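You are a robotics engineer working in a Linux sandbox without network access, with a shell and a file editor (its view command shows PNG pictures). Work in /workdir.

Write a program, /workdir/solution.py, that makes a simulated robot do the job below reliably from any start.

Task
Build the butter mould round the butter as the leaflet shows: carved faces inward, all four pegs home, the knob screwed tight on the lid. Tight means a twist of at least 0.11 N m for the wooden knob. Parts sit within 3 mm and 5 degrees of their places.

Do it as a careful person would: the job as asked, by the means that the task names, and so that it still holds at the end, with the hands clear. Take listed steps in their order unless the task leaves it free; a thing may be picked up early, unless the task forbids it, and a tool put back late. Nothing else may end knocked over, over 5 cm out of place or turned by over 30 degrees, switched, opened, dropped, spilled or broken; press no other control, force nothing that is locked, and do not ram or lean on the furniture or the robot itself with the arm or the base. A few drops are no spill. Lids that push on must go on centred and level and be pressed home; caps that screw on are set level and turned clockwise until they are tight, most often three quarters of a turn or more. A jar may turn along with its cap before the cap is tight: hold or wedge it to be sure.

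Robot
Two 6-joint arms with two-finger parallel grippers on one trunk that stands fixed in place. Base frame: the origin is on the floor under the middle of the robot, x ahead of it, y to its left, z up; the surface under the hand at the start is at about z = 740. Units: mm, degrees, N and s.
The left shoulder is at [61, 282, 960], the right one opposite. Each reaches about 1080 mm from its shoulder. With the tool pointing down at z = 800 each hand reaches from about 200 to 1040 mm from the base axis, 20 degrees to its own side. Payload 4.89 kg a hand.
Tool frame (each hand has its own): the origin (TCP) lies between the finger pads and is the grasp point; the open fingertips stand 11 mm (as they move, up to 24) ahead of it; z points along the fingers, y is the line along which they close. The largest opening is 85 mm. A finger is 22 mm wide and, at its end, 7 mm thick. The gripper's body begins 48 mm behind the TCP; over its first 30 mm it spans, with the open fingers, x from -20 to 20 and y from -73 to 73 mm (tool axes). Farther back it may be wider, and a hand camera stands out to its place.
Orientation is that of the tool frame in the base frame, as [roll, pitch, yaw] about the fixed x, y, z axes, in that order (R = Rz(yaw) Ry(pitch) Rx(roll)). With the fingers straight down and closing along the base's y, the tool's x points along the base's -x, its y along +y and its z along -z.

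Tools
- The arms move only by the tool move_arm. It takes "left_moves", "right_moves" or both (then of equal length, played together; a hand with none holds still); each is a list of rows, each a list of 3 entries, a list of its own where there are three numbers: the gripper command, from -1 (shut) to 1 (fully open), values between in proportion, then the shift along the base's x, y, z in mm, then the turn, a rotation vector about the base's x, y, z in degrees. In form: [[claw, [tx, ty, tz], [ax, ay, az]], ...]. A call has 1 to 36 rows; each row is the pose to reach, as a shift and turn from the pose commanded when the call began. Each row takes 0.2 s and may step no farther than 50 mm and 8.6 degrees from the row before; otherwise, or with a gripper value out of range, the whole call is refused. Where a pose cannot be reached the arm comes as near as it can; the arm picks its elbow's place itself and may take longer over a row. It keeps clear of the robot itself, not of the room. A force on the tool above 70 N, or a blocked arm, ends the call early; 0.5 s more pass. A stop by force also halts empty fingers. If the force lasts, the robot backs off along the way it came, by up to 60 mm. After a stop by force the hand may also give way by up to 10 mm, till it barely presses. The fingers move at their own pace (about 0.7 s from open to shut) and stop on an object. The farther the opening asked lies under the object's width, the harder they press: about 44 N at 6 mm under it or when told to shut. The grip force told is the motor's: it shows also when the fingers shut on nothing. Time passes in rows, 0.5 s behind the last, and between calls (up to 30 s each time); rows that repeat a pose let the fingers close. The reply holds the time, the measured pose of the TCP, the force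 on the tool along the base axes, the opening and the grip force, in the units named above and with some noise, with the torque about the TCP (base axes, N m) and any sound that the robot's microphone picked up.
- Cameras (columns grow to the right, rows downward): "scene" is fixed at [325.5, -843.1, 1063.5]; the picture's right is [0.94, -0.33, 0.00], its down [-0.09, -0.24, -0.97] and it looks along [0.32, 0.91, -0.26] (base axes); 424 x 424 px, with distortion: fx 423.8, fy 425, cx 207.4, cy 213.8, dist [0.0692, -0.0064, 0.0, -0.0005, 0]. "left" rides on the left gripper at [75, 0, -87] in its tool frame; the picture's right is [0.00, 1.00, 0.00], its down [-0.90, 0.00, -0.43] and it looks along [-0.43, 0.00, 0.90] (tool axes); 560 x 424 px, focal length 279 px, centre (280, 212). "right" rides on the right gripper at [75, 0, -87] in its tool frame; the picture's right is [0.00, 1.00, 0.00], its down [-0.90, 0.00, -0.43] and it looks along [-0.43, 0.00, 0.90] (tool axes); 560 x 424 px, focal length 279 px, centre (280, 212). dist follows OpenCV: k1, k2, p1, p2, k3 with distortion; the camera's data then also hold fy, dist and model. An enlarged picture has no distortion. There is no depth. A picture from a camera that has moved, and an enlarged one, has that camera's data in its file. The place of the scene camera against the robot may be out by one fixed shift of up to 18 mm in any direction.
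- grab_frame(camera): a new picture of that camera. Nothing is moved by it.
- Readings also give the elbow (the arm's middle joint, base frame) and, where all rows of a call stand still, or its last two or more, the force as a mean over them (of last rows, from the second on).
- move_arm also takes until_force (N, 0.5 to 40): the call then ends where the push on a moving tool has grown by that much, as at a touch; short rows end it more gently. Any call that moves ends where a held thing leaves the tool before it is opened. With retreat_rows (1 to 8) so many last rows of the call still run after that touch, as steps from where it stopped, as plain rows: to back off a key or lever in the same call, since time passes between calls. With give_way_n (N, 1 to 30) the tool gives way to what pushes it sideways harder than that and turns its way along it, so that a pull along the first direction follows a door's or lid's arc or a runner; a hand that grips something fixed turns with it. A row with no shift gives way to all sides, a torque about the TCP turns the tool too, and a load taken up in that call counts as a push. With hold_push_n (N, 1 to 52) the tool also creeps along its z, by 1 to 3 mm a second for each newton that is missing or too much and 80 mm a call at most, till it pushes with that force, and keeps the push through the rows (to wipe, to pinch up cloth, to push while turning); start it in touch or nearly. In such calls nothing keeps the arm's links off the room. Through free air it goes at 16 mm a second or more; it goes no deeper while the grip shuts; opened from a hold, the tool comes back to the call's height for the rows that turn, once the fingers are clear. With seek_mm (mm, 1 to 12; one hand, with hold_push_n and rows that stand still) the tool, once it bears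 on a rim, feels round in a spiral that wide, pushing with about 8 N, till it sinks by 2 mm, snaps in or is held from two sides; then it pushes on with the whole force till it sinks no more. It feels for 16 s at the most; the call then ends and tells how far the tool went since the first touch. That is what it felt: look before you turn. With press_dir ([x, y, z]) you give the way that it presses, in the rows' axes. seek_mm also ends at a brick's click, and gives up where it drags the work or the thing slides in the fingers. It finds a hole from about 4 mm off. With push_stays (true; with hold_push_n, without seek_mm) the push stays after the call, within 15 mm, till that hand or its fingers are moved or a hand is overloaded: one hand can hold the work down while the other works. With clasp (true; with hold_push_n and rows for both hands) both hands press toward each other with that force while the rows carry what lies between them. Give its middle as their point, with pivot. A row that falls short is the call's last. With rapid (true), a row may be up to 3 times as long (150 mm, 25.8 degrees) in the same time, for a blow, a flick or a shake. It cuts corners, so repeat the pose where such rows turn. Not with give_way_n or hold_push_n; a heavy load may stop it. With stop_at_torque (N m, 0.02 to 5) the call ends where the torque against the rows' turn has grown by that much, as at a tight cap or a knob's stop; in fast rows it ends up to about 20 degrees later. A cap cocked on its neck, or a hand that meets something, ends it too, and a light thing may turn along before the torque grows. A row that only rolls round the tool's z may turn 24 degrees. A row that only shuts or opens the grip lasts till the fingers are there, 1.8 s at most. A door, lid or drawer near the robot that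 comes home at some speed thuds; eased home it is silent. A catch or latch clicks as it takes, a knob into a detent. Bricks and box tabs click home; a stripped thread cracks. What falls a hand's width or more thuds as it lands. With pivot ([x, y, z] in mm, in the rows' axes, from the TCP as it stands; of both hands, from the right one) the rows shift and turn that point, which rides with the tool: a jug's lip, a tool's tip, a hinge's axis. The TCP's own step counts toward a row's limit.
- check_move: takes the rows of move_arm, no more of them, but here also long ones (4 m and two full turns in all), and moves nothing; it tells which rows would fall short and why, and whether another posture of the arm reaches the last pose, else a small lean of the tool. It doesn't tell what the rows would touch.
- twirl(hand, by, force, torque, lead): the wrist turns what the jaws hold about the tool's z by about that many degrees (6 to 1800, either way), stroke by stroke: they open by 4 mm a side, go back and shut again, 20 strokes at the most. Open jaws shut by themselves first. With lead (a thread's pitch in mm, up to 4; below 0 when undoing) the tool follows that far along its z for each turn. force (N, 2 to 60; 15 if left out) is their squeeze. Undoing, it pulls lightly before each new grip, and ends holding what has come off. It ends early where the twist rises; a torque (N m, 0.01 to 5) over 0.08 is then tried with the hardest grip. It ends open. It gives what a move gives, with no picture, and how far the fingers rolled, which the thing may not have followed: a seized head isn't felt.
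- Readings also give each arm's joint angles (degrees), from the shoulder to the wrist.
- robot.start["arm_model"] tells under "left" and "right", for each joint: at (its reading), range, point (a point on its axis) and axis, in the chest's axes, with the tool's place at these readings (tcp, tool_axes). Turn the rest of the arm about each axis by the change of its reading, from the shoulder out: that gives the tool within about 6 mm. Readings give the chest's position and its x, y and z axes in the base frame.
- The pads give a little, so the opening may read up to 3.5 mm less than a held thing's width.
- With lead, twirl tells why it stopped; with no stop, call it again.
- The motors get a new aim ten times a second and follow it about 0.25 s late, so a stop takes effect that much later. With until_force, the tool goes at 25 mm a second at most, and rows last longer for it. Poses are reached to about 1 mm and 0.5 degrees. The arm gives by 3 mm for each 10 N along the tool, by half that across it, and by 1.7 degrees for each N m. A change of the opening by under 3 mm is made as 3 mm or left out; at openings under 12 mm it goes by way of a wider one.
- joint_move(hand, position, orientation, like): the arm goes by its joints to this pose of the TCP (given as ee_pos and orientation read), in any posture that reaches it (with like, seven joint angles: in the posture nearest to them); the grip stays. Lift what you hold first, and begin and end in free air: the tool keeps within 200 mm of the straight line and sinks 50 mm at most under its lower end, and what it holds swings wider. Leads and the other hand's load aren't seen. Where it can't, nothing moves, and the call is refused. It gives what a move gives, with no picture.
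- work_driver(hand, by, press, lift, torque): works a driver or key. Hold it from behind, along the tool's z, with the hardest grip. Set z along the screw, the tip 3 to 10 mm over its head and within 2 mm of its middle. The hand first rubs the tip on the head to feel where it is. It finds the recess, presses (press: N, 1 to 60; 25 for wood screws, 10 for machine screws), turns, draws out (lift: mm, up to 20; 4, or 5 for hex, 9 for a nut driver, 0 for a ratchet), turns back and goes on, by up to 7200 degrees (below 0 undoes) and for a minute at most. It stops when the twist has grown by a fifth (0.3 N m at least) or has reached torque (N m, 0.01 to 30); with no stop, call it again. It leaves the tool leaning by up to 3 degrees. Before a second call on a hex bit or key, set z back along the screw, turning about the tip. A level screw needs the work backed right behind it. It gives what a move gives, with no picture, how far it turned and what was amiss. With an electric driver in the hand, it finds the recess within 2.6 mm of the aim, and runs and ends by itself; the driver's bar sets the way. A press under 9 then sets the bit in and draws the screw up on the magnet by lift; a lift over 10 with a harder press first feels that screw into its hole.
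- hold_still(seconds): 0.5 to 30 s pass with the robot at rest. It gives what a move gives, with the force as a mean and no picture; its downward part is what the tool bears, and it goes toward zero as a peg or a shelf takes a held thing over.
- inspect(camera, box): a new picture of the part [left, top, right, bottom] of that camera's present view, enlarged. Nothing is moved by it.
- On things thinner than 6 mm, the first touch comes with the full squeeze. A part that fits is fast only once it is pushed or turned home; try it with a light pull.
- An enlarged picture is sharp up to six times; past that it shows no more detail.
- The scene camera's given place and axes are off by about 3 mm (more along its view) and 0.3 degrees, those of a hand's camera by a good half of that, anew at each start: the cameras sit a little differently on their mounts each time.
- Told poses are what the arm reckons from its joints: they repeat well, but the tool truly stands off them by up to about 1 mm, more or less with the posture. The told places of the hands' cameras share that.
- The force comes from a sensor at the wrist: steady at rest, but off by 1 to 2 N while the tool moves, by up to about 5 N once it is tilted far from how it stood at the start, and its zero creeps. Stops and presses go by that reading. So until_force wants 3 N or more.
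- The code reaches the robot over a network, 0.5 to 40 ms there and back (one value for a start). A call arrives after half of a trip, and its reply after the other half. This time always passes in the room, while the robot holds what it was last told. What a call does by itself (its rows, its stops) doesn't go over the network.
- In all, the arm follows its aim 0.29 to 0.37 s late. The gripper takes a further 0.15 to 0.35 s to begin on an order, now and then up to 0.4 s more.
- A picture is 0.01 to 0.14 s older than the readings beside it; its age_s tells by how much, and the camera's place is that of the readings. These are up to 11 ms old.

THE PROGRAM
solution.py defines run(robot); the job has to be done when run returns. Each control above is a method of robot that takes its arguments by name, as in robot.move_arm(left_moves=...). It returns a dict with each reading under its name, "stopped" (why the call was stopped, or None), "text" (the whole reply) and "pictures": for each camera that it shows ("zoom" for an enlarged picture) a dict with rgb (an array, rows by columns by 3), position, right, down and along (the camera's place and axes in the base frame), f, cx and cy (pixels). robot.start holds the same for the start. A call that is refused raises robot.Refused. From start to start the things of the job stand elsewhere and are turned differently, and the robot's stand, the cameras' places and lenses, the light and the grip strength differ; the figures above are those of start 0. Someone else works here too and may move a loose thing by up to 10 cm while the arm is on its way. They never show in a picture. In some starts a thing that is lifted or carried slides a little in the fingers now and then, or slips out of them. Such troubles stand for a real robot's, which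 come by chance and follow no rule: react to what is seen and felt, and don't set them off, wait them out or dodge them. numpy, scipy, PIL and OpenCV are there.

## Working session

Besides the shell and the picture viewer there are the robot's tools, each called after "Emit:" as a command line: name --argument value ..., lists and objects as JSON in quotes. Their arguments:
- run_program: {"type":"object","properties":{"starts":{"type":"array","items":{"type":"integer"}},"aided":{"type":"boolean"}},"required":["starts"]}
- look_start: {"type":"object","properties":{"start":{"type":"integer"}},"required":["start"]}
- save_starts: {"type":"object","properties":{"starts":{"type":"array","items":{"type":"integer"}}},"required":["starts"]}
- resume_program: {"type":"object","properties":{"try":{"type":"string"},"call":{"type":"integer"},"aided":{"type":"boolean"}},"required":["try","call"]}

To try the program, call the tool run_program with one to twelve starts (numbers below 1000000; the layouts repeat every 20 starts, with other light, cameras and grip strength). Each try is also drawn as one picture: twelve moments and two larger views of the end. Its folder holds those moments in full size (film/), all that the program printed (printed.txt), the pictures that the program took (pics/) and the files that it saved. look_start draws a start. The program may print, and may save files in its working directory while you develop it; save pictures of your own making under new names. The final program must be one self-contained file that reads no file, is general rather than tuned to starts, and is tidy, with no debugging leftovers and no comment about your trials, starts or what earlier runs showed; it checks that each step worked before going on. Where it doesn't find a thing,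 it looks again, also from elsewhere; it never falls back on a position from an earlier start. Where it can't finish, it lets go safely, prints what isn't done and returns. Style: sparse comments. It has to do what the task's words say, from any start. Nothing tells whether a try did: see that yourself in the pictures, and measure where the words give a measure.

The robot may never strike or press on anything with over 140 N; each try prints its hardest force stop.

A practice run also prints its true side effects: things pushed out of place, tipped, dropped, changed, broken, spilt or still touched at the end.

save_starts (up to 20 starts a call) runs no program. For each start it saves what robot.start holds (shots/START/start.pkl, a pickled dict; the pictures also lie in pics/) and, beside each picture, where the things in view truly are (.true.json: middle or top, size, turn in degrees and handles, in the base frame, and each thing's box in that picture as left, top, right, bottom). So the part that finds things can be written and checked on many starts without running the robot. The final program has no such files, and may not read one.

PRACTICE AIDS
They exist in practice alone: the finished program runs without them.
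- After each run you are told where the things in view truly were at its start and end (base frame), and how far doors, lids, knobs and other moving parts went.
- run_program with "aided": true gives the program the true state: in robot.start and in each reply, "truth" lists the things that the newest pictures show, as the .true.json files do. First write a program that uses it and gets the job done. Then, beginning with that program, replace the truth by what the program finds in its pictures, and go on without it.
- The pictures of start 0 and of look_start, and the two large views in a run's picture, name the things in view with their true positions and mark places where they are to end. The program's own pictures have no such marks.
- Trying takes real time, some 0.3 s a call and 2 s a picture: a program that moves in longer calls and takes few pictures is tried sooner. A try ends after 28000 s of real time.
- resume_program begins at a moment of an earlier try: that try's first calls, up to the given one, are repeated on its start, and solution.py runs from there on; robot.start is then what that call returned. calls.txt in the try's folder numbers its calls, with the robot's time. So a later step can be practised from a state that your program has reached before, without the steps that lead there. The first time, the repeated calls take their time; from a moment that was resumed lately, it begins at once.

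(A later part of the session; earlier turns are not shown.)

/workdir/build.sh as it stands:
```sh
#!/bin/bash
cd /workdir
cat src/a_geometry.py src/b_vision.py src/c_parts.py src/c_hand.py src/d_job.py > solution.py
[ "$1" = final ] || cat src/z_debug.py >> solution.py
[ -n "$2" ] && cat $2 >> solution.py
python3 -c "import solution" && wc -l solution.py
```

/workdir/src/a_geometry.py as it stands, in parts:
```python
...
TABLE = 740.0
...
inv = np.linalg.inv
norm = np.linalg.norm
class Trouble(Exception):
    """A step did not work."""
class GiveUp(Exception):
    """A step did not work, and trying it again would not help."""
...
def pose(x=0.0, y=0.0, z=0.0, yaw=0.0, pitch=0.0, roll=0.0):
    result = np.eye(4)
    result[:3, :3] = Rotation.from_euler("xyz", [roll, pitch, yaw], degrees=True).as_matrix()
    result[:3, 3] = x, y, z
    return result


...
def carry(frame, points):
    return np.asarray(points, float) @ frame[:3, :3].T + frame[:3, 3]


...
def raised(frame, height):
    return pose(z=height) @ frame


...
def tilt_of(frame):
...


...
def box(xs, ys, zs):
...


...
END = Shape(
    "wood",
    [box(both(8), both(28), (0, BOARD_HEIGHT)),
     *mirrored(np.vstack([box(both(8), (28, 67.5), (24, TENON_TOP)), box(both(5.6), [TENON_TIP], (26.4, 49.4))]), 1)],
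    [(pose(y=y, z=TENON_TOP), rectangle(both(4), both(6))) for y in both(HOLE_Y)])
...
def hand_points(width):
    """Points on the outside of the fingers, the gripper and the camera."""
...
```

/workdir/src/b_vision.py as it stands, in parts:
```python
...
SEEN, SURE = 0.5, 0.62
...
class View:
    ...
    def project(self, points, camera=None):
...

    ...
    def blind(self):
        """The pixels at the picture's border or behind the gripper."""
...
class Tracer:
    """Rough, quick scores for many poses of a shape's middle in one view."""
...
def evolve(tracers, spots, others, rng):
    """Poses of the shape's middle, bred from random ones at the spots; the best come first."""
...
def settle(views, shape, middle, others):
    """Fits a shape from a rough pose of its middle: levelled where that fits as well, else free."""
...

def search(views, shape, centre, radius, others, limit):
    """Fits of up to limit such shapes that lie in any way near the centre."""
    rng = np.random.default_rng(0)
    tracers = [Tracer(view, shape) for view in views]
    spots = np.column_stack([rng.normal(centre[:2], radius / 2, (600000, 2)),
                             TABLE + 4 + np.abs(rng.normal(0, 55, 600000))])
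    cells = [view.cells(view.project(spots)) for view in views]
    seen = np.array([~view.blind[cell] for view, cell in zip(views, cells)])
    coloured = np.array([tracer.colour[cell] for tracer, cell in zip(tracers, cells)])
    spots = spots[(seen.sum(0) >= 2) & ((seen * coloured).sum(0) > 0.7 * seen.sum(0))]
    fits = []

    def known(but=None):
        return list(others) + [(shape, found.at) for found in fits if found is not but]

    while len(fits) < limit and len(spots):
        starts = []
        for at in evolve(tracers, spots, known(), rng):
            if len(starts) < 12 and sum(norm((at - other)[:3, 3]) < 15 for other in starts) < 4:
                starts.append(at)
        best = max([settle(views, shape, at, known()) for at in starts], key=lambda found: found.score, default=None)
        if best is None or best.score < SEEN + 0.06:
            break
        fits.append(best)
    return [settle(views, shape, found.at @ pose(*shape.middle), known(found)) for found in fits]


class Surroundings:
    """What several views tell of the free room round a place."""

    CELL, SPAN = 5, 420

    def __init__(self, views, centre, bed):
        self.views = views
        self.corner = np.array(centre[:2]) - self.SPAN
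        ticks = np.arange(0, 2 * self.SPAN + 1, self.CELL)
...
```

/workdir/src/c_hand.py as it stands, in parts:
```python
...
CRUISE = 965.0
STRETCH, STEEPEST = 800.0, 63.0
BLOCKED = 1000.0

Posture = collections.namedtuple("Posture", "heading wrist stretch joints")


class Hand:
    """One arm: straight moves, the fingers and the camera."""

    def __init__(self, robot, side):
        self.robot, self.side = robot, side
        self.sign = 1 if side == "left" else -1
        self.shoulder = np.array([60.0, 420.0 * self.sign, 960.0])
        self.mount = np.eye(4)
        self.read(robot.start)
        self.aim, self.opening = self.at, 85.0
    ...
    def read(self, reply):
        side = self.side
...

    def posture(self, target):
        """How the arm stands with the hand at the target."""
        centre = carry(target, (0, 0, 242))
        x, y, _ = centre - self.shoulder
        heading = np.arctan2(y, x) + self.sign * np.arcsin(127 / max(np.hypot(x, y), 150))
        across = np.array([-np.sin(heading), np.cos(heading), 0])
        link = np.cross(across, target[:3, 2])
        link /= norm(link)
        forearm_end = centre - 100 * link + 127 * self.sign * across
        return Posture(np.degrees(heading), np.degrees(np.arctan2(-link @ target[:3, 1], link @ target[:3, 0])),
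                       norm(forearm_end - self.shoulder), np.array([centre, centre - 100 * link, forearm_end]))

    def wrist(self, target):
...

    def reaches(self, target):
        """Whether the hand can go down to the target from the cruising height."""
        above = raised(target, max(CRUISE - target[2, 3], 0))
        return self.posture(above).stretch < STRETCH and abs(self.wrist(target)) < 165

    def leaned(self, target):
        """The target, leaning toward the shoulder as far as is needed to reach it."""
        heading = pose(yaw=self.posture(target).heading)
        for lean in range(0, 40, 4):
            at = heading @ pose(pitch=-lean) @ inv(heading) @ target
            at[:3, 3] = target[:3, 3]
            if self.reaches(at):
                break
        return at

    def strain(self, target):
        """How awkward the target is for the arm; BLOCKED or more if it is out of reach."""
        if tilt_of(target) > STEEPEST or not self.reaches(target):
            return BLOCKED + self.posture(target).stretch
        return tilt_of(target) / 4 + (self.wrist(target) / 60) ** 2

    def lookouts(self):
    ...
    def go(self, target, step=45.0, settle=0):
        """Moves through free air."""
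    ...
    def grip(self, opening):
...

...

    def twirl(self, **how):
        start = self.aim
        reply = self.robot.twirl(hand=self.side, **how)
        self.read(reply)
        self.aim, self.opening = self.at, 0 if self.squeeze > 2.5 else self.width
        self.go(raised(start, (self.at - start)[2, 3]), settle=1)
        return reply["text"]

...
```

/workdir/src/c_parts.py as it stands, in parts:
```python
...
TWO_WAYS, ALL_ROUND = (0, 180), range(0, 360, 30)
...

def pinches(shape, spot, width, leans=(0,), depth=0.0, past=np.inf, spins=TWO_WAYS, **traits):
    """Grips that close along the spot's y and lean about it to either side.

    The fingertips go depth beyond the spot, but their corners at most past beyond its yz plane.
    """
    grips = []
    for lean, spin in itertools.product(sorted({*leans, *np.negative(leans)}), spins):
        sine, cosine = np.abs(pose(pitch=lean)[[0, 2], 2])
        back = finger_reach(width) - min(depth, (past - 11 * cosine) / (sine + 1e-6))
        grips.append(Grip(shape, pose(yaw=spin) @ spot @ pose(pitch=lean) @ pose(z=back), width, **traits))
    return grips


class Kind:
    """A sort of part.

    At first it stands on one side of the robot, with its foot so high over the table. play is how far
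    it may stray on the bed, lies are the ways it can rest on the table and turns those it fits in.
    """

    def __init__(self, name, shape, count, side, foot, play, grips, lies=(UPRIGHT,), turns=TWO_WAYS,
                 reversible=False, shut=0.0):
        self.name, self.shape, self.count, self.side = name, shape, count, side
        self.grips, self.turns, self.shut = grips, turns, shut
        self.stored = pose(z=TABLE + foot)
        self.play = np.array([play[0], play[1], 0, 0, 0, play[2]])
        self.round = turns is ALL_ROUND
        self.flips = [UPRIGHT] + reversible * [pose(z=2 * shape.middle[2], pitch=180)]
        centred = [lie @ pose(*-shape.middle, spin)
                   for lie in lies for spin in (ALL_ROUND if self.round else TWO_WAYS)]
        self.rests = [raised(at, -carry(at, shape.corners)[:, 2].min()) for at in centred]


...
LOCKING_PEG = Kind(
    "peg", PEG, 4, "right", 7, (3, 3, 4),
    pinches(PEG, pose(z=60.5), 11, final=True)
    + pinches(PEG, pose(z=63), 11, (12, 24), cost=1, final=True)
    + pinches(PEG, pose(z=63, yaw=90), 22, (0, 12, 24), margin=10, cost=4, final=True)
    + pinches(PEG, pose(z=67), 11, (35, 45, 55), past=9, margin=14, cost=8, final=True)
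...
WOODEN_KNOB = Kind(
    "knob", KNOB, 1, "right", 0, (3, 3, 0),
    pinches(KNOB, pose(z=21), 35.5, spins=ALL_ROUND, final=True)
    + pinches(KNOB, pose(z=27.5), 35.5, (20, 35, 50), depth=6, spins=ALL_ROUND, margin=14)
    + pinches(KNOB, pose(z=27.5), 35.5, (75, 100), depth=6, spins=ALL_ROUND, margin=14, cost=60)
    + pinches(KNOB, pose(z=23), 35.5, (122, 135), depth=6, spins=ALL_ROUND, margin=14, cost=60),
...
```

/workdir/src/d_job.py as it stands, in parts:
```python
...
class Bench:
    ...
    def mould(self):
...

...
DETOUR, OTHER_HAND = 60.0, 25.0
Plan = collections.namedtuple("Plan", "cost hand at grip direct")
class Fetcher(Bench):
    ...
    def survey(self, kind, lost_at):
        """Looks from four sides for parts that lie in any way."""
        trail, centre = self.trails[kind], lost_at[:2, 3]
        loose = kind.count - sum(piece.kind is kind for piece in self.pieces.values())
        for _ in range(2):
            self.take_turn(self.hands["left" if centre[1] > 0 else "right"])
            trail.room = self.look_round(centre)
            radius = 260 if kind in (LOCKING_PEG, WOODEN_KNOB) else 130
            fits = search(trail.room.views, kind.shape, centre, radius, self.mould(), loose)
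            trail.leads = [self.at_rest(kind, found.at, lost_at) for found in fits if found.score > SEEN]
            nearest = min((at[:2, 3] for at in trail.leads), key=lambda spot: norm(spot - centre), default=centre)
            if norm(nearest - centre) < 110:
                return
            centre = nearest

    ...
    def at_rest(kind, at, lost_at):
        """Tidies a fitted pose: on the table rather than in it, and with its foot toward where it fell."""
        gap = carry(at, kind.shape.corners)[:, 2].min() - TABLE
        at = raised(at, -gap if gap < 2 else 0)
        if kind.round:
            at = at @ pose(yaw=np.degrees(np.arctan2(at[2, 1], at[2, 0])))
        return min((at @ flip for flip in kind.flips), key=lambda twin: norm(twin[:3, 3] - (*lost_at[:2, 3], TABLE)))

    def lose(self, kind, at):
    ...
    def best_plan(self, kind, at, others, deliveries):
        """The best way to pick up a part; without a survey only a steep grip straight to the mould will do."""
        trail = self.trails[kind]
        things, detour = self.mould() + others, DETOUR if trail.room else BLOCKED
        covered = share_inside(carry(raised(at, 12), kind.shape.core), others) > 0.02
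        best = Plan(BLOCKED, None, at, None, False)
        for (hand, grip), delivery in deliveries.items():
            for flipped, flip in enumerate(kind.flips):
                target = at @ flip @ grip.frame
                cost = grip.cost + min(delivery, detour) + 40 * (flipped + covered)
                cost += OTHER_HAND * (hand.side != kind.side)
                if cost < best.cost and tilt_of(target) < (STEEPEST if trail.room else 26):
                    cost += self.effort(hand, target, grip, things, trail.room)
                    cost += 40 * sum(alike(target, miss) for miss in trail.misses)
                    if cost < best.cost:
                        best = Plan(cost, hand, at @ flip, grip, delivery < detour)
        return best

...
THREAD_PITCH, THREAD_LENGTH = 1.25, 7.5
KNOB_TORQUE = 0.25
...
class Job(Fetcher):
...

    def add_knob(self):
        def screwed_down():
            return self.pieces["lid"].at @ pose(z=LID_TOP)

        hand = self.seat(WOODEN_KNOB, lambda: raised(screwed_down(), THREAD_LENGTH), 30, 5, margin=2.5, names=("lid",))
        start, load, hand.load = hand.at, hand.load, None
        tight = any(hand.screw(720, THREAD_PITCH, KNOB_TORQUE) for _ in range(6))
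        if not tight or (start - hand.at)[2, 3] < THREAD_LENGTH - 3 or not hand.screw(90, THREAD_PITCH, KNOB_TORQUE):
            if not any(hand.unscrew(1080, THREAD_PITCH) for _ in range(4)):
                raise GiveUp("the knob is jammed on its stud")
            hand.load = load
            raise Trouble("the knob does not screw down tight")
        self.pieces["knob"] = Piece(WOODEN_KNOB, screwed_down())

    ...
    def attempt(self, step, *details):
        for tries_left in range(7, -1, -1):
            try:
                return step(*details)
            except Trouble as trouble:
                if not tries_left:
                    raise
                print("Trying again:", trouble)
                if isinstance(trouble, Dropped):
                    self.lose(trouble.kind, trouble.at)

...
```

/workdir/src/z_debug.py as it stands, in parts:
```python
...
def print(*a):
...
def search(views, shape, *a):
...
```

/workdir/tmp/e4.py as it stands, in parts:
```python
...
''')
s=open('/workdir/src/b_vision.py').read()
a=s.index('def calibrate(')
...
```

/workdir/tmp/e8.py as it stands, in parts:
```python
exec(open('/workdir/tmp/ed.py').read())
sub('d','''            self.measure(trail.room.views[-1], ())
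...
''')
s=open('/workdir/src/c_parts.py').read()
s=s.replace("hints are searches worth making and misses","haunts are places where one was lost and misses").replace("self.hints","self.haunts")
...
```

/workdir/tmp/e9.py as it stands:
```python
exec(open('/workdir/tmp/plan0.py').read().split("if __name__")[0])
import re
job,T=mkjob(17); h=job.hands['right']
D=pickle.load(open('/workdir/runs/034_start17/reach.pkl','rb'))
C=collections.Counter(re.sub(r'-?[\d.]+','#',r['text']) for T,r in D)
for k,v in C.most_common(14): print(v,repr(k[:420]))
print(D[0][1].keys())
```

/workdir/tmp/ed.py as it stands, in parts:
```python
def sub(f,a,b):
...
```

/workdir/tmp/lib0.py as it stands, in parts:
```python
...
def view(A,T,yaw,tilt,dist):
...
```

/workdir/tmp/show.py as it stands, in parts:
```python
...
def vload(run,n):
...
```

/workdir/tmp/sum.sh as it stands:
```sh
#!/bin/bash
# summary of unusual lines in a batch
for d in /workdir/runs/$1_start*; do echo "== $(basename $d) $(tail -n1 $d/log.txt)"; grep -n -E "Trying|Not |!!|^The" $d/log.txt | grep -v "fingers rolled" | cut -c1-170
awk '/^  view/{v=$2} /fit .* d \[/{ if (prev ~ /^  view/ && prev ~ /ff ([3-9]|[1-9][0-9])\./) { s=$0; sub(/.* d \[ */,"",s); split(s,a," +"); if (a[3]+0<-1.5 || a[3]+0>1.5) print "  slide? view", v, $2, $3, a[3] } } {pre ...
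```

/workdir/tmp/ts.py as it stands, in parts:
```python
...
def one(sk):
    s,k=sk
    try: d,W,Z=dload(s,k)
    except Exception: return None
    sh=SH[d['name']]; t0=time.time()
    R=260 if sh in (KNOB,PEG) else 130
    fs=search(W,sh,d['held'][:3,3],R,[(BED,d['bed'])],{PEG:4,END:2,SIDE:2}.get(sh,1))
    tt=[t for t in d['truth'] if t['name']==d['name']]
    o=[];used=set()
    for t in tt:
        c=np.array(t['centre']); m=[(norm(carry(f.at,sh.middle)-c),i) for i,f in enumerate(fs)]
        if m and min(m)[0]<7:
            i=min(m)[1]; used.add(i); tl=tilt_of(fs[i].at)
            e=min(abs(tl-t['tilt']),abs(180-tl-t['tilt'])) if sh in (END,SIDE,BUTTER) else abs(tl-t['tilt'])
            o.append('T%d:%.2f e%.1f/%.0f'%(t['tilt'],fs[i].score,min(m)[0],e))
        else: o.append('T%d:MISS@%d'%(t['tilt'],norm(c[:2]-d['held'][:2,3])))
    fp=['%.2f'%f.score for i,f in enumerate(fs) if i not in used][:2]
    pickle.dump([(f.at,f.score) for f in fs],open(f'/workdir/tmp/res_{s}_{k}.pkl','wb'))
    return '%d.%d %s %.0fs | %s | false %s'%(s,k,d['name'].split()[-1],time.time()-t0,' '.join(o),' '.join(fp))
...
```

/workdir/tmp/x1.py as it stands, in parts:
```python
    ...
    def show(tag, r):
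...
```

```bash
cd /workdir; cat >> tmp/e9.py <<'E'
def jts(T):
    p=h.posture(T); centre,knuckle,fe=p.joints
    hd=np.radians(p.heading); fwd=np.array([np.cos(hd),np.sin(hd),0])
    v=fe-h.shoulder; r,z=v@fwd,v[2]; d=np.hypot(r,z); a,b=425.7,391.3
    elbow=np.degrees(np.arccos(np.clip((d*d-a*a-b*b)/(2*a*b),-1,1)))
    up=np.degrees(np.arctan2(r,z))-np.degrees(np.arccos(np.clip((d*d+a*a-b*b)/(2*a*d),-1,1)))
    link=(centre-knuckle)/100; lp=np.degrees(np.arctan2(link@fwd,link[2]))
    return p.heading,up,elbow,up+elbow-lp+90,p.wrist,d
print(np.array(jts(pose(514.6,-314.8,1043.4))))
rows=[]
for T,r in D:
    a,b=jts(raised(T,190)),jts(T); t=r['text']
    why='ok' if 'every' in t else re.search(r'(joint \d|body|other arm)',t).group(1)
    rows.append((why,a,b,carry(T,(0,0,242)),T,t))
for why in sorted({r[0] for r in rows}):
    R=[r for r in rows if r[0]==why]; print(why,len(R))
    if why=='ok':
        A=np.array([r[1] for r in R]+[r[2] for r in R]); print(A.min(0),A.max(0))
        C=np.array([r[3] for r in R]); print(C[np.argsort(C[:,0])[:25]].round(0).tolist())
    else:
        for r in R[:22]: print('  ',np.array(r[1]).round(0),np.array(r[2]).round(0),r[3].round(0),r[4][:2,3].round(0),re.search(r'row [\d, ]+',r[5]).group(0),re.search(r'short by (\S+)',r[5]).group(1))
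E
python3 tmp/e9.py | tail -n +16
```

```text
[ -2.8  -4.  108.7 104.7   2.8 477.2]
body 29
   [ 44.  40.  85. 136. -70. 601.] [ 44.  58.  86. 155. -70. 599.] [465. 153. 891.] [629.  18.] row 6, 7, 8  24.0
   [-31. -40. 142. 103. -41. 268.] [-31.  -2. 164. 162. -41. 122.] [ 304. -417. 1017.] [ 308. -421.] row 8  58.0
   [-68.  -9. 160. 192. 156. 143.] [-68.  66. 157. 264. 156. 166.] [ 252. -554.  911.] [ 447. -600.] row 6, 7, 8  25.0
   [ 17.  18. 112. 118. 139. 460.] [ 17.  41. 116. 145. 139. 434.] [ 528. -140.  905.] [ 564. -341.] row 7, 8  94.0
   [-88. -39. 150.  85.  85. 211.] [-88.  28. 168. 169.  85.  95.] [ 194. -600.  914.] [ 376. -524.] row 7, 8  25.0
   [ 37.  -6. 159. 197. -20. 153.] [ 37.  64. 156. 263. -20. 176.] [ 147. -194.  914.] [ 341. -230.] row 6, 7, 8  4.0
   [-94. -48. 144.  75. 140. 255.] [-94. -10. 168. 138. 140.  90.] [ 175. -594.  981.] [ 282. -526.] row 6, 7, 8  47.0
   [-35. -31. 154. 111.  24. 186.] [-35.  45. 164. 196.  24. 117.] [ 303. -434.  899.] [ 398. -249.] row 7, 8  47.0
   [ 39. -32. 163. 152.  25. 125.] [ 39.  77. 165. 262.  25. 111.] [ 108. -219.  908.] [ 269. -342.] row 6, 7, 8  25.0
   [-24. -41. 151. 129.  28. 208.] [-24.  30. 169. 218.  28.  88.] [ 279. -380.  991.] [ 380. -342.] row 7, 8  36.0
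   [-82. -59. 160. 117. -61. 144.] [-82. 113. 175. 303. -61.  51.] [ 202. -516.  939.] [ 379. -535.] row 6, 7, 8  8.0
   [ -31.  -48.  151.  118. -123.  210.] [ -31.   27.  172.  214. -123.   66.] [ 264. -393.  996.] [ 275. -491.] row 7, 8  42.0
   [-17. -41. 142.  99. -46. 269.] [-17.  -4. 164. 158. -46. 120.] [ 293. -359. 1015.] [ 296. -332.] row 8  58.0
   [ 54.  11. 146. 199.  13. 240.] [ 54.  56. 142. 240.  13. 268.] [135. -96. 894.] [ 345. -115.] row 8  37.0
   [ -62.  -20.  170.  205. -137.   78.] [ -62.   93.  161.  309. -137.  138.] [ 222. -453.  912.] [ 354. -603.] row 5, 6, 7, 8  12.0
   [  2. -41. 157. 150. 122. 167.] [  2.  59. 169. 262. 122.  82.] [ 211. -288.  976.] [ 345. -268.] row 7, 8  86.0
   [-16. -15. 156. 186. 160. 170.] [-16.  56. 158. 259. 160. 157.] [ 291. -355.  946.] [ 450. -416.] row 7, 8  71.0
   [-37. -39. 143. 107.   6. 261.] [-37.   2. 164. 169.   6. 120.] [ 304. -444. 1013.] [ 341. -421.] row 8  64.0
   [ 21.  -1. 165. 221. 158. 112.] [ 21.  78. 156. 291. 158. 173.] [ 158. -245.  904.] [ 360. -211.] row 6, 7, 8  15.0
   [-42. -48. 150. 107. 150. 211.] [-42.  26. 172. 201. 150.  68.] [ 269. -437.  977.] [ 368. -346.] row 7, 8  36.0
   [-25. -52. 150. 102. -50. 215.] [-25.  22. 174. 200. -50.  55.] [ 251. -371.  986.] [ 316. -271.] row 7, 8  34.0
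   [-85. -76. 150.  77.   2. 214.] [-85. -98. 176.  82.   2.  43.] [ 163. -472.  986.] [ 281. -473.] row 5, 6, 7, 8  24.0
joint 3 5
   [  15.   75.    0.   25. -124.  832.] [  15.   79.   20.   48. -124.  804.] [868. -79. 907.] [682.   2.] row 6  54.0
   [  28.   73.    0.   45. -103.  835.] [  28.   75.   24.   71. -103.  800.] [779. 114. 973.] [734. -18.] row 6, 7  11.0
   [ 29.  73.   0.  54. -12. 839.] [ 29.  76.  20.  78. -12. 804.] [785. 123. 983.] [674. 178.] row 6, 7  22.0
   [ 34.  76.   0.  63. 160. 823.] [ 34.  77.  25.  89. 160. 798.] [733. 184. 952.] [611. 295.] row 6, 7, 8  53.0
   [ -14.   69.   13.   36. -137.  812.] [ -14.   74.   32.   59. -137.  786.] [ 920. -507.  898.] [ 832. -319.] row 5, 6  23.0
joint 6 24
   [ -31.    8.  130.  148. -160.  349.] [ -31.   40.  133.  183. -160.  330.] [ 487. -532.  918.] [ 610. -381.] row 6, 7, 8  2.0
   [ 65.  61.  25.  65. 140. 798.] [ 65.  66.  42.  88. 140. 763.] [302. 411. 975.] [376. 296.] row 6, 7, 8  13.0
   [ 47.  51.  39.  66. 152. 770.] [ 47.  58.  54.  88. 152. 727.] [527. 258. 995.] [460. 184.] row 6, 7, 8  10.0
   [ 46.  14. 101. 116. 136. 521.] [ 46.  31. 111. 143. 136. 462.] [ 353.   73. 1017.] [359.  70.] row 6, 7, 8  11.0
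   [ 53.  22.  89. 107. 160. 581.] [ 53.  36. 100. 132. 160. 527.] [ 329.  156. 1016.] [313. 147.] row 6, 7, 8  8.0
   [ 46.  65.  17.  43. 158. 808.] [ 46.  69.  37.  67. 158. 774.] [564. 277. 944.] [545. 104.] row 6, 7, 8  6.0
   [ 45.  12. 100.  91. 145. 524.] [ 45.  28. 112. 119. 145. 458.] [ 356.   55. 1000.] [309. -22.] row 6, 7, 8  9.0
   [ 11.  49.  50.  63. 164. 740.] [ 11.  60.  60.  83. 164. 709.] [ 808. -139.  924.] [ 733. -314.] row 6, 7, 8  2.0
   [ 60.  30. 108. 186. 153. 482.] [ 60.  53. 107. 208. 153. 488.] [217. 114. 925.] [374. 220.] row 6, 7, 8  9.0
   [ 52.  23.  97. 135. 138. 540.] [ 52.  41. 104. 159. 138. 505.] [333. 132. 984.] [452. 104.] row 6, 7, 8  10.0
   [ 73.  28. 116. 192. 135. 433.] [ 73.  54. 113. 215. 135. 450.] [ 81.  93. 899.] [271. 176.] row 6, 7, 8  14.0
   [ -45.  -24.  135.   90. -154.  312.] [ -45.    8.  152.  138. -154.  200.] [ 352. -531.  979.] [ 368. -401.] row 6, 7, 8  5.0
   [ -60.  -37.  143.  112. -123.  261.] [ -60.    4.  163.  174. -123.  126.] [ 278. -546. 1015.] [ 280. -577.] row 6, 7, 8  13.0
   [ 25.   4. 115. 116. 156. 443.] [ 25.  24. 125. 148. 156. 375.] [ 436. -108. 1007.] [ 458. -174.] row 6, 7, 8  4.0
   [ 58.  12. 104. 119. 129. 501.] [ 58.  30. 114. 146. 129. 443.] [ 238.  106. 1012.] [282.  87.] row 6, 7, 8  14.0
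   [ -44.    3.  131.  163. -162.  339.] [ -44.   35.  136.  200. -162.  306.] [ 430. -600.  969.] [ 575. -601.] row 6, 7, 8  4.0
   [ -22.   73.    3.   19. -164.  817.] [ -22.   73.   31.   47. -164.  787.] [ 886. -622.  905.] [ 715. -511.] row 6, 7, 8  4.0
   [ 59.  51.  41.  81. 163. 765.] [ 59.  58.  55. 102. 163. 724.] [ 378.  345. 1007.] [399. 278.] row 5, 6, 7, 8  16.0
   [ 59.  53.  37.  69. 159. 775.] [ 59.  61.  52.  91. 159. 736.] [374. 355. 985.] [408. 238.] row 5, 6, 7, 8  16.0
   [ 53.  11. 117. 110. 144. 431.] [ 53.  34. 123. 140. 144. 391.] [255.  43. 920.] [ 376. -108.] row 6, 7, 8  5.0
   [ -80.  -46.  147.  106. -132.  237.] [ -80.    6.  169.  180. -132.   85.] [ 217. -573. 1002.] [ 301. -578.] row 6, 7, 8  9.0
   [ 31.  14. 147. 220. 153. 235.] [ 31.  59. 141. 259. 153. 274.] [ 238. -167.  898.] [405. -43.] row 6, 7, 8  6.0
ok 437
[ -68.8  -32.8    8.3   34.3 -164.8  155. ] [ 63.8  80.  158.7 253.7 164.  814.9]
[[156.0, -79.0, 956.0], [198.0, -107.0, 970.0], [198.0, 79.0, 931.0], [201.0, 156.0, 967.0], [204.0, 104.0, 995.0], [230.0, 108.0, 1015.0], [237.0, 73.0, 952.0], [238.0, -132.0, 992.0], [252.0, 48.0, 912.0], [255.0, 80.0, 931.0], [260.0, -13.0, 934.0], [260.0, -154.0, 1012.0], [260.0, -184.0, 953.0], [262.0, 19.0, 1014.0], [265.0, 101.0, 1010.0], [267.0, 22.0, 1015.0], [268.0, -243.0, 975.0], [270.0, 210.0, 1013.0], [277.0, 77.0, 948.0], [279.0, 73.0, 1009.0], [281.0, 129.0, 986.0], [284.0, -154.0, 1017.0], [286.0, -112.0, 1005.0], [291.0, -129.0, 988.0], [292.0, 20.0, 1015.0]]
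other arm 5
   [  72.   39.   92.  164. -119.  570.] [  72.   59.   90.  182. -119.  577.] [136. 237. 896.] [345. 253.] row 6, 7, 8  33.0
   [ 57.  61.  35.  97.  39. 780.] [ 57.  71.  42. 115.  39. 762.] [425. 371. 940.] [574. 277.] row 6, 7, 8  20.0
   [ 68.  36.  69.  99. -17. 672.] [ 68.  47.  79. 121. -17. 629.] [ 220.  300. 1004.] [281. 249.] row 6, 7, 8  9.0
   [ 72.  43.  61.  81.   3. 704.] [ 72.  54.  70. 101.   3. 670.] [171. 343. 948.] [292. 226.] row 6, 7, 8  17.0
   [ 73.  26. 101. 145. -76. 522.] [ 73.  45. 104. 168. -76. 501.] [112. 186. 952.] [276. 198.] row 6, 7, 8  12.0
```

```bash
cd /workdir; cat >> tmp/e9.py <<'E'
print('-----')
def segd(P,a,b):
    t=np.clip((P-a)@(b-a)/((b-a)@(b-a)),0,1); return norm(P-(a+t[:,None]*(b-a)),axis=1).min()
def feats(T):
    p=h.posture(T); centre,knuckle,fe=p.joints; hd,up,el,j5,w,d=jts(T)
    fwd=np.array([np.cos(np.radians(hd)),np.sin(np.radians(hd)),0]); E=h.shoulder+425.7*(np.sin(np.radians(up))*fwd+np.cos(np.radians(up))*np.array([0,0,1]))
    cam=carry(T,box((-100,-56),(-25,25),(80,125))); ac=np.array([-fwd[1],fwd[0],0])
    return segd(cam,E,fe),segd(carry(T,hand_points(85)),E,fe),np.degrees(np.arccos(T[:3,2]@ac)),j5,w
out=[]
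for why,a,b,c,T,t in rows:
    if why=='joint 6' or min(a[5],b[5])<230 or a[5]>800 or c[0]<190 or b[0]>56: continue
    out.append((min(feats(T)[1],feats(raised(T,190))[1]),why,np.array(feats(T)).round(0),t[:0]))
out.sort(key=lambda o:o[0])
for o in out[:14]: print(o)
print([o for o in out if o[1]!='ok'], len(out))
E
python3 tmp/e9.py | sed -n '/-----/,$p'
```

```text
-----
(np.float64(23.22878502268209), 'ok', array([ 23.,  23.,  32., 161.,  54.]), '')
(np.float64(36.0298010572394), 'ok', array([37., 37., 41., 78., 19.]), '')
(np.float64(40.96879834294138), 'ok', array([ 45.,  41.,  43., 115.,  44.]), '')
(np.float64(64.73680299997359), 'ok', array([ 65.,  65.,  55., 209.,  71.]), '')
(np.float64(65.67201809956762), 'ok', array([66., 66., 58., 73., 63.]), '')
(np.float64(70.1413775361263), 'ok', array([ 72.,  70.,  36., 141., -11.]), '')
(np.float64(72.43669041494029), 'ok', array([ 72.,  72.,  60., 136.,  40.]), '')
(np.float64(73.100386509934), 'body', array([120.,  73.,  29., 155., -70.]), '')
(np.float64(73.29329025211385), 'ok', array([ 73.,  73.,  59., 130.,  74.]), '')
(np.float64(75.72919670620527), 'ok', array([ 151.,   76.,   31.,  133., -100.]), '')
(np.float64(77.21908222060117), 'body', array([127.,  77.,  33., 145., 139.]), '')
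(np.float64(77.72261689600674), 'ok', array([ 176.,   78.,   33.,  153., -135.]), '')
(np.float64(78.65372247121694), 'ok', array([ 160.,   79.,   34.,  141., -104.]), '')
(np.float64(80.87979650143737), 'ok', array([ 81.,  81.,  64., 236.,  54.]), '')
[(np.float64(73.100386509934), 'body', array([120.,  73.,  29., 155., -70.]), ''), (np.float64(77.21908222060117), 'body', array([127.,  77.,  33., 145., 139.]), '')] 386
```

```bash
cd /workdir; L=runs/033_start17/log.txt; sed -n "100,128p" $L | cut -c1-170; grep -n -A8 "peg slipped" runs/033_start4/log.txt | cut -c1-200 | tail -5; tmp/sum.sh 033 | grep -E "==|slide"
```

```text
    fit END    0.82/241 d [ 0.6 -1.4  0.   0.  -0.  -0.1] err [ 0.4 -0.9  0. ] yaw -82.2 tilt 90
    feel short -0.2  off [ 0.3  0.3 -0.4] F [-2.9, -0.1, 2.2] call 108
    grip 0.0 -> w 55.9 ff 32.9
> set_aside right t=218 call 111 real 668
    put down at [370. -60. 740. 180.   0.] hand [357.5 -60.  824.5  -0.   30. ]
    feel short -0.5  off [ 0.4  0.3 -0.5] F [-0.5, 1.3, -0.2] call 114
  view 39 t=232 call 116 right at [357.9 -59.7 869.   -0.   29.8] w 55.9 ff 32.4 f 279
    fit END    0.77/219 d [-0.   0.1  1.2  0.1  0.  -0.1] err [-0.4  0.6  0. ] yaw -0.0 tilt 180
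    fit END    0.75/219 d [-0.1  0.1  0.6  0.1 -0.5 -0. ] err [ 0.2  0.6 -0.4] yaw 0.0 tilt 180
    feel short 0.0  off [-0.2  0.6  0. ] F [-0.4, 1.0, -0.1] call 118
    feel short 13.7 STOP off [ 0.2  0.6 13.7] F [-0.4, 1.3, 0.8] call 119
    grip 67.0 -> w 67.3 ff 0.0
> choose right t=241 call 121 real 733
    plan 2 right [370. -60. 740. 180.   0.] direct True grip 5 w 16 lean 0 tilt 0
  view 40 t=248 call 125 right at [369.7 -60.1 865.3  90.    0.1] w 31.8 ff 0.0 f 416
    fit END    0.92/150 d [-0.4  1.2  0.   0.   0.   0.1] err [-0.4  0.2  0.5] yaw 0.1 tilt 180
    feel short 0.5  off [-0.2 -0.2  0.5] F [0.1, 0.0, 0.1] call 127
    grip 0.0 -> w 15.9 ff 32.4
  view 41 t=258 call 133 right at [673.9 -11.1 863.8  74.    0.1] w 15.9 ff 33.0 f 279
    fit END    0.67/106 d [ 0.   0.1  0.6  0.  -0.  -0.1] err [-0.1  1.3  0.3] yaw -0.1 tilt 180
    fit END    0.79/107 d [-1.1  0.1  0.8  0.  -0.4 -0.1] err [-0.3  0.3  0.5] yaw -0.1 tilt 180
    fit BED    0.88/308 d [0.6 0.3 0.  0.  0.  0.2] err [-1.   0.1  0.2] yaw 0.1 tilt 0
    feel short 0.5  off [ 0.2 -0.1  0.5] F [-0.1, 0.1, -0.2] call 135
    feel short 20.1 STOP off [ 0.4 -0.3 20.1] F [-0.1, -0.7, 1.0] call 136
    grip 27.0 -> w 26.6 ff 0.1
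> review right 0 t=267 call 138 real 833
  view 42 t=273 call 142 right at [608.4   7.1 954.6 -15.7   0.2] w 85.1 ff 0.0 f 279
    fit BED    0.90/360 d [-0.4 -0.5  0.   0.   0.  -0.1] 
    fit END    0.94/165 d [-0.1 -0.   0.   0.   0.  -0. ] 
300-  view 49 t=451 call 280 right at [ 653.1 -185.7 1030.2  -39.4    0.1] w 85.1 ff 0.0 f 279
301-  view 50 t=454 call 282 right at [ 662.5 -284.6 1030.1   50.6    0.1] w 85.1 ff 0.1 f 279
302-  view 51 t=458 call 284 right at [ 761.5 -275.  1030.3  140.6    0.1] w 85.1 ff 0.0 f 279
303-    search 0.69
304-    leads [ 706.7 -231.4  747.2  -81.1    0. ] err [-1.3  0.6  0.7] yaw 2.9 tilt 0
== 033_start12 real 2525
  slide? view 24 SIDE 0.56/40 -6.6
  slide? view 30 SIDE 0.44/43 -4.4
== 033_start17 real 2971
  slide? view 45 BUTTER 0.37/60 -1.8
  slide? view 50 SIDE 0.49/42 -5.5
  slide? view 56 SIDE 0.64/37 -3.7
  slide? view 62 PEG 0.72/75 -1.8
  slide? view 68 PEG 0.76/75 -2.2
== 033_start4 real 6800
  slide? view 15 END 0.73/112 -1.8
  slide? view 19 BUTTER 0.38/53 4.7
  slide? view 24 SIDE 0.58/31 5.
  slide? view 30 SIDE 0.54/43 -6.
  slide? view 53 PEG 0.68/76 2.3
  slide? view 68 KNOB 0.66/55 -4.8
== 033_start5 real 2545
  slide? view 24 SIDE 0.38/42 -5.8
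  slide? view 32 SIDE 0.42/44 -8.9
  slide? view 38 PEG 0.78/97 -3.8
  slide? view 51 PEG 0.73/75 -1.7
```

```bash
cd /workdir; cat > tmp/e10.py <<'E'
exec(open('/workdir/tmp/ed.py').read())
sub('c','''STRETCH, STEEPEST = 800.0, 63.0
''','''FOLDED, STRETCHED, STEEPEST = 230.0, 800.0, 63.0
''')
sub('c','"heading wrist stretch joints"','"heading wrist inward stretch joints"')
sub('c','''                       norm(forearm_end - self.shoulder), np.array([centre, centre - 100 * link, forearm_end]))
''','''                       -self.sign * across @ target[:3, 2], norm(forearm_end - self.shoulder),
                       np.array([centre, centre - 100 * link, forearm_end]))
''')
sub('c','''        """Whether the hand can go down to the target from the cruising height."""
        above = raised(target, max(CRUISE - target[2, 3], 0))
        return self.posture(above).stretch < STRETCH and abs(self.wrist(target)) < 165
''','''        """Whether the hand can go down to the target from the cruising height, clear of the robot itself."""
        there, above = self.posture(target), self.posture(raised(target, max(CRUISE - target[2, 3], 0)))
        return (there.stretch > FOLDED and above.stretch < STRETCHED and abs(there.wrist) < 165
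                and there.inward < 0.72 and self.sign * there.heading > -56 and there.joints[0, 0] > 190)
''')
sub('c','''        for lean in range(0, 40, 4):
            at = heading @ pose(pitch=-lean) @ inv(heading) @ target
            at[:3, 3] = target[:3, 3]
            if self.reaches(at):
                break
        return at
''','''        for lean in range(0, 40, 4):
            at = heading @ pose(pitch=-lean) @ inv(heading) @ target
            at[:3, 3] = target[:3, 3]
            if self.posture(raised(at, max(CRUISE - at[2, 3], 0))).stretch < STRETCHED:
                break
        return at
''')
sub('c','''        return tilt_of(target) / 4 + (self.wrist(target) / 60) ** 2
''','''        return slant_cost(target) + (self.wrist(target) / 60) ** 2
''')
sub('c','''class Hand:
''','''def slant_cost(frame):
    tilt = min(tilt_of(frame), STEEPEST)
    return tilt / 6 + (tilt / 20) ** 2


class Hand:
''')
s=open('/workdir/src/c_hand.py').read()
a=s.index('    def twirl(')
s=s[:a]+'''    def twirl(self, angle, pitch, **how):
        """Turns the thing between the fingers along its thread, and returns what the robot tells."""
        start = self.aim
        reply = self.robot.twirl(hand=self.side, by=angle, lead=pitch * np.sign(angle), **how)
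        self.read(reply)
        self.aim, self.opening = self.at, 0 if self.squeeze > 2.5 else self.width
        self.go(raised(start, min((self.at - start)[2, 3], pitch * abs(angle) / 360)), settle=1)
        return reply["text"]


'''
open('/workdir/src/c_hand.py','w').write(s)
s=open('/workdir/src/d_job.py').read()
a=s.index('        start, load, hand.load = hand.at'); b=s.index('        self.pieces["knob"] =')
s=s[:a]+'''        load, hand.load = hand.load, None
        turns = next((turns for turns in range(0, 12, 2) if self.tighten(720)), 0)
        if turns < 4 or not self.tighten(90):
            if not any("come off" in hand.twirl(-360, THREAD_PITCH, force=40) for _ in range(8)):
                raise GiveUp("the knob is jammed on its stud")
            hand.load = load
            raise Trouble("the knob does not screw down tight")
'''+s[b:]
open('/workdir/src/d_job.py','w').write(s)
sub('d','''    def add_knob(self):
''','''    def tighten(self, angle):
        """Turns the knob on; True once it resists with the torque asked for."""
        return "rose to the torque" in self.hand.twirl(angle, THREAD_PITCH, force=15, torque=KNOB_TORQUE)

    def add_knob(self):
        """Screws the knob on. If it binds after a few turns or never does, it is taken off again."""
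''')
sub('d','''            radius = 260 if kind in (LOCKING_PEG, WOODEN_KNOB) else 130
            fits = search(trail.room.views, kind.shape, centre, radius, self.mould(), loose)
''','''            fits = search(trail.room.views, kind.shape, centre, self.mould(), loose)
''')
sub('d','''        return min((at @ flip for flip in kind.flips), key=lambda twin: norm(twin[:3, 3] - (*lost_at[:2, 3], TABLE)))
''','''        return min((at @ twin for twin in kind.twins), key=lambda each: norm(each[:3, 3] - (*lost_at[:2, 3], TABLE)))
''')
sub('d','''        things, detour = self.mould() + others, DETOUR if trail.room else BLOCKED
''','''        things = self.mould() + others
''')
sub('d','''            for flipped, flip in enumerate(kind.flips):
                target = at @ flip @ grip.frame
                cost = grip.cost + min(delivery, detour) + 40 * (flipped + covered)
                cost += OTHER_HAND * (hand.side != kind.side)
''','''            detour = DETOUR + slant_cost(grip.frame) if trail.room else BLOCKED
            for twin in kind.twins:
                target = at @ twin @ grip.frame
                cost = grip.cost + min(delivery, detour) + OTHER_HAND * (hand.side != kind.side)
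                cost += 40 * covered + 40 * (twin[2, 2] < 0)
''')
sub('d','Plan(cost, hand, at @ flip, grip','Plan(cost, hand, at @ twin, grip')
sub('d','for tries_left in range(7, -1, -1)','for tries_left in range(9, -1, -1)')
s=open('/workdir/src/c_parts.py').read()
s=s.replace(", spins=ALL_ROUND","").replace(", spins=TWO_WAYS","").replace("np.negative(leans)}), spins)","np.negative(leans)}), TWO_WAYS)")
a=s.index('        self.flips ='); b=s.index('        self.rests =')
s=s[:a]+'''        self.twins = [pose(yaw=yaw) for yaw in range(0, 180, 30 if self.round else 180)]
        self.twins += reversible * [pose(z=2 * shape.middle[2], pitch=180)]
        centred = [lie @ pose(*-shape.middle, spin) for lie in lies for spin in TWO_WAYS]
'''+s[b:]
s=s.replace('''it may stray on the bed, lies are the ways it can rest on the table and turns those it fits in.
''','''it may stray on the bed, lies are the ways it can rest on the table and turns those it fits in.
    Its twins are the further changes of pose after which it looks the same.
''')
open('/workdir/src/c_parts.py','w').write(s)
s=open('/workdir/src/b_vision.py').read()
a=s.index('def search('); b=s.index('class Surroundings')
s=s[:a]+'''def likely_spots(tracers, centre, spread, rng):
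    """Random points round the centre that have the shape's colour in the views."""
    spots = np.column_stack([rng.normal(centre, spread, (600000, 2)), TABLE + 4 + np.abs(rng.normal(0, 55, 600000))])
    cells = [tracer.view.cells(tracer.view.project(spots)) for tracer in tracers]
    seen = np.array([~tracer.view.blind[cell] for tracer, cell in zip(tracers, cells)])
    coloured = np.array([tracer.colour[cell] for tracer, cell in zip(tracers, cells)])
    return spots[(seen.sum(0) >= 2) & ((seen * coloured).sum(0) > 0.7 * seen.sum(0))]


def search(views, shape, centre, others, limit):
    """Fits of up to limit such shapes that lie in any way near the centre, or else farther off."""
    rng = np.random.default_rng(0)
    tracers = [Tracer(view, shape) for view in views]
    fits = []

    def known(but=None):
        return list(others) + [(shape, found.at) for found in fits if found is not but]

    for spread in (65, 130, 220):
        spots = likely_spots(tracers, centre, spread, rng) if len(fits) < limit else ()
        while len(fits) < limit and len(spots):
            starts = []
            for at in evolve(tracers, spots, known(), rng):
                if len(starts) < 12 and sum(norm((at - other)[:3, 3]) < 15 for other in starts) < 4:
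                    starts.append(at)
            best = max([settle(views, shape, at, known()) for at in starts], key=lambda f: f.score, default=None)
            if best is None or best.score < SEEN + 0.06:
                break
            fits.append(best)
    return [settle(views, shape, found.at @ pose(*shape.middle), known(found)) for found in fits]


'''+s[b:]
open('/workdir/src/b_vision.py','w').write(s)
E
python3 tmp/e10.py; ./build.sh; python3 tmp/plan0.py | grep -E "w[0-9]|NONE"
sed -i "s/d\['held'\]\[:3,3\],R,/d['held'][:2,3],/" tmp/ts.py; time python3 tmp/ts.py 0245 0137 ; cat > tmp/e11.py <<'E'
exec(open('/workdir/tmp/show.py').read().split("if __name__")[0])
V=[vload('033_start17',n)[0] for n in (15,16,17,18)]
t0=time.time(); print([(f.score,carry(f.at,END.middle)) for f in search(V,END,np.array([593,-277]),[],1)],time.time()-t0)
E
python3 tmp/e11.py
```

```text
1808 solution.py
2 [726.  20.] 172 1.0s peg -1 -1:r w11 l12 c8
5 [707. 112.] -12 0.9s end +1:r w16 l12 c7 | peg +1 +1:r w11 l24 c14
19 [596.   3.] 126 1.6s peg +1 +1:r w22 l0 c4
0.0 knob 6s | T0:0.83 e0.9/0 | false 
1.0 knob 6s | T180:0.82 e0.9/0 | false 
3.0 knob 6s | T0:0.83 e0.4/0 | false 
7.0 knob 5s | T180:0.84 e1.1/0 | false 
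0.2 peg 22s | T0:MISS@173 T0:0.72 e2.1/0 T0:0.75 e1.2/0 T90:0.86 e1.2/0 | false 0.62
1.2 peg 22s | T90:0.75 e0.3/0 T0:0.70 e1.6/0 T0:0.74 e0.7/0 T0:0.69 e0.8/0 | false 
3.2 peg 24s | T0:0.64 e2.5/2 T0:0.64 e1.9/0 T0:0.65 e1.3/0 T0:0.63 e0.8/0 | false 
7.2 peg 23s | T0:0.66 e0.6/0 T90:0.78 e0.5/0 T0:0.70 e0.7/0 T0:0.67 e0.3/0 | false 
0.4 board 13s | T14:0.92 e0.9/0 T22:0.89 e0.1/0 | false 
1.4 board 13s | T0:0.87 e0.9/0 T0:0.85 e0.8/0 | false 
3.4 board 13s | T0:0.82 e0.8/0 T0:0.84 e1.4/0 | false 
7.4 board 13s | T0:0.87 e1.1/0 T0:0.88 e1.2/0 | false 
1.5 board 12s | T0:0.90 e1.1/0 T40:0.83 e0.9/0 | false 
3.5 board 11s | T65:0.77 e1.0/1 T0:0.85 e1.1/0 | false 
7.5 board 12s | T76:0.80 e0.9/0 T0:0.89 e1.0/0 | false 
[(np.float64(0.8017078625342728), array([ 393.82, -225.69,  749.42]))] 11.615607500076294
real	1m50.463s
user	3m22.442s
sys	0m2.035s
```

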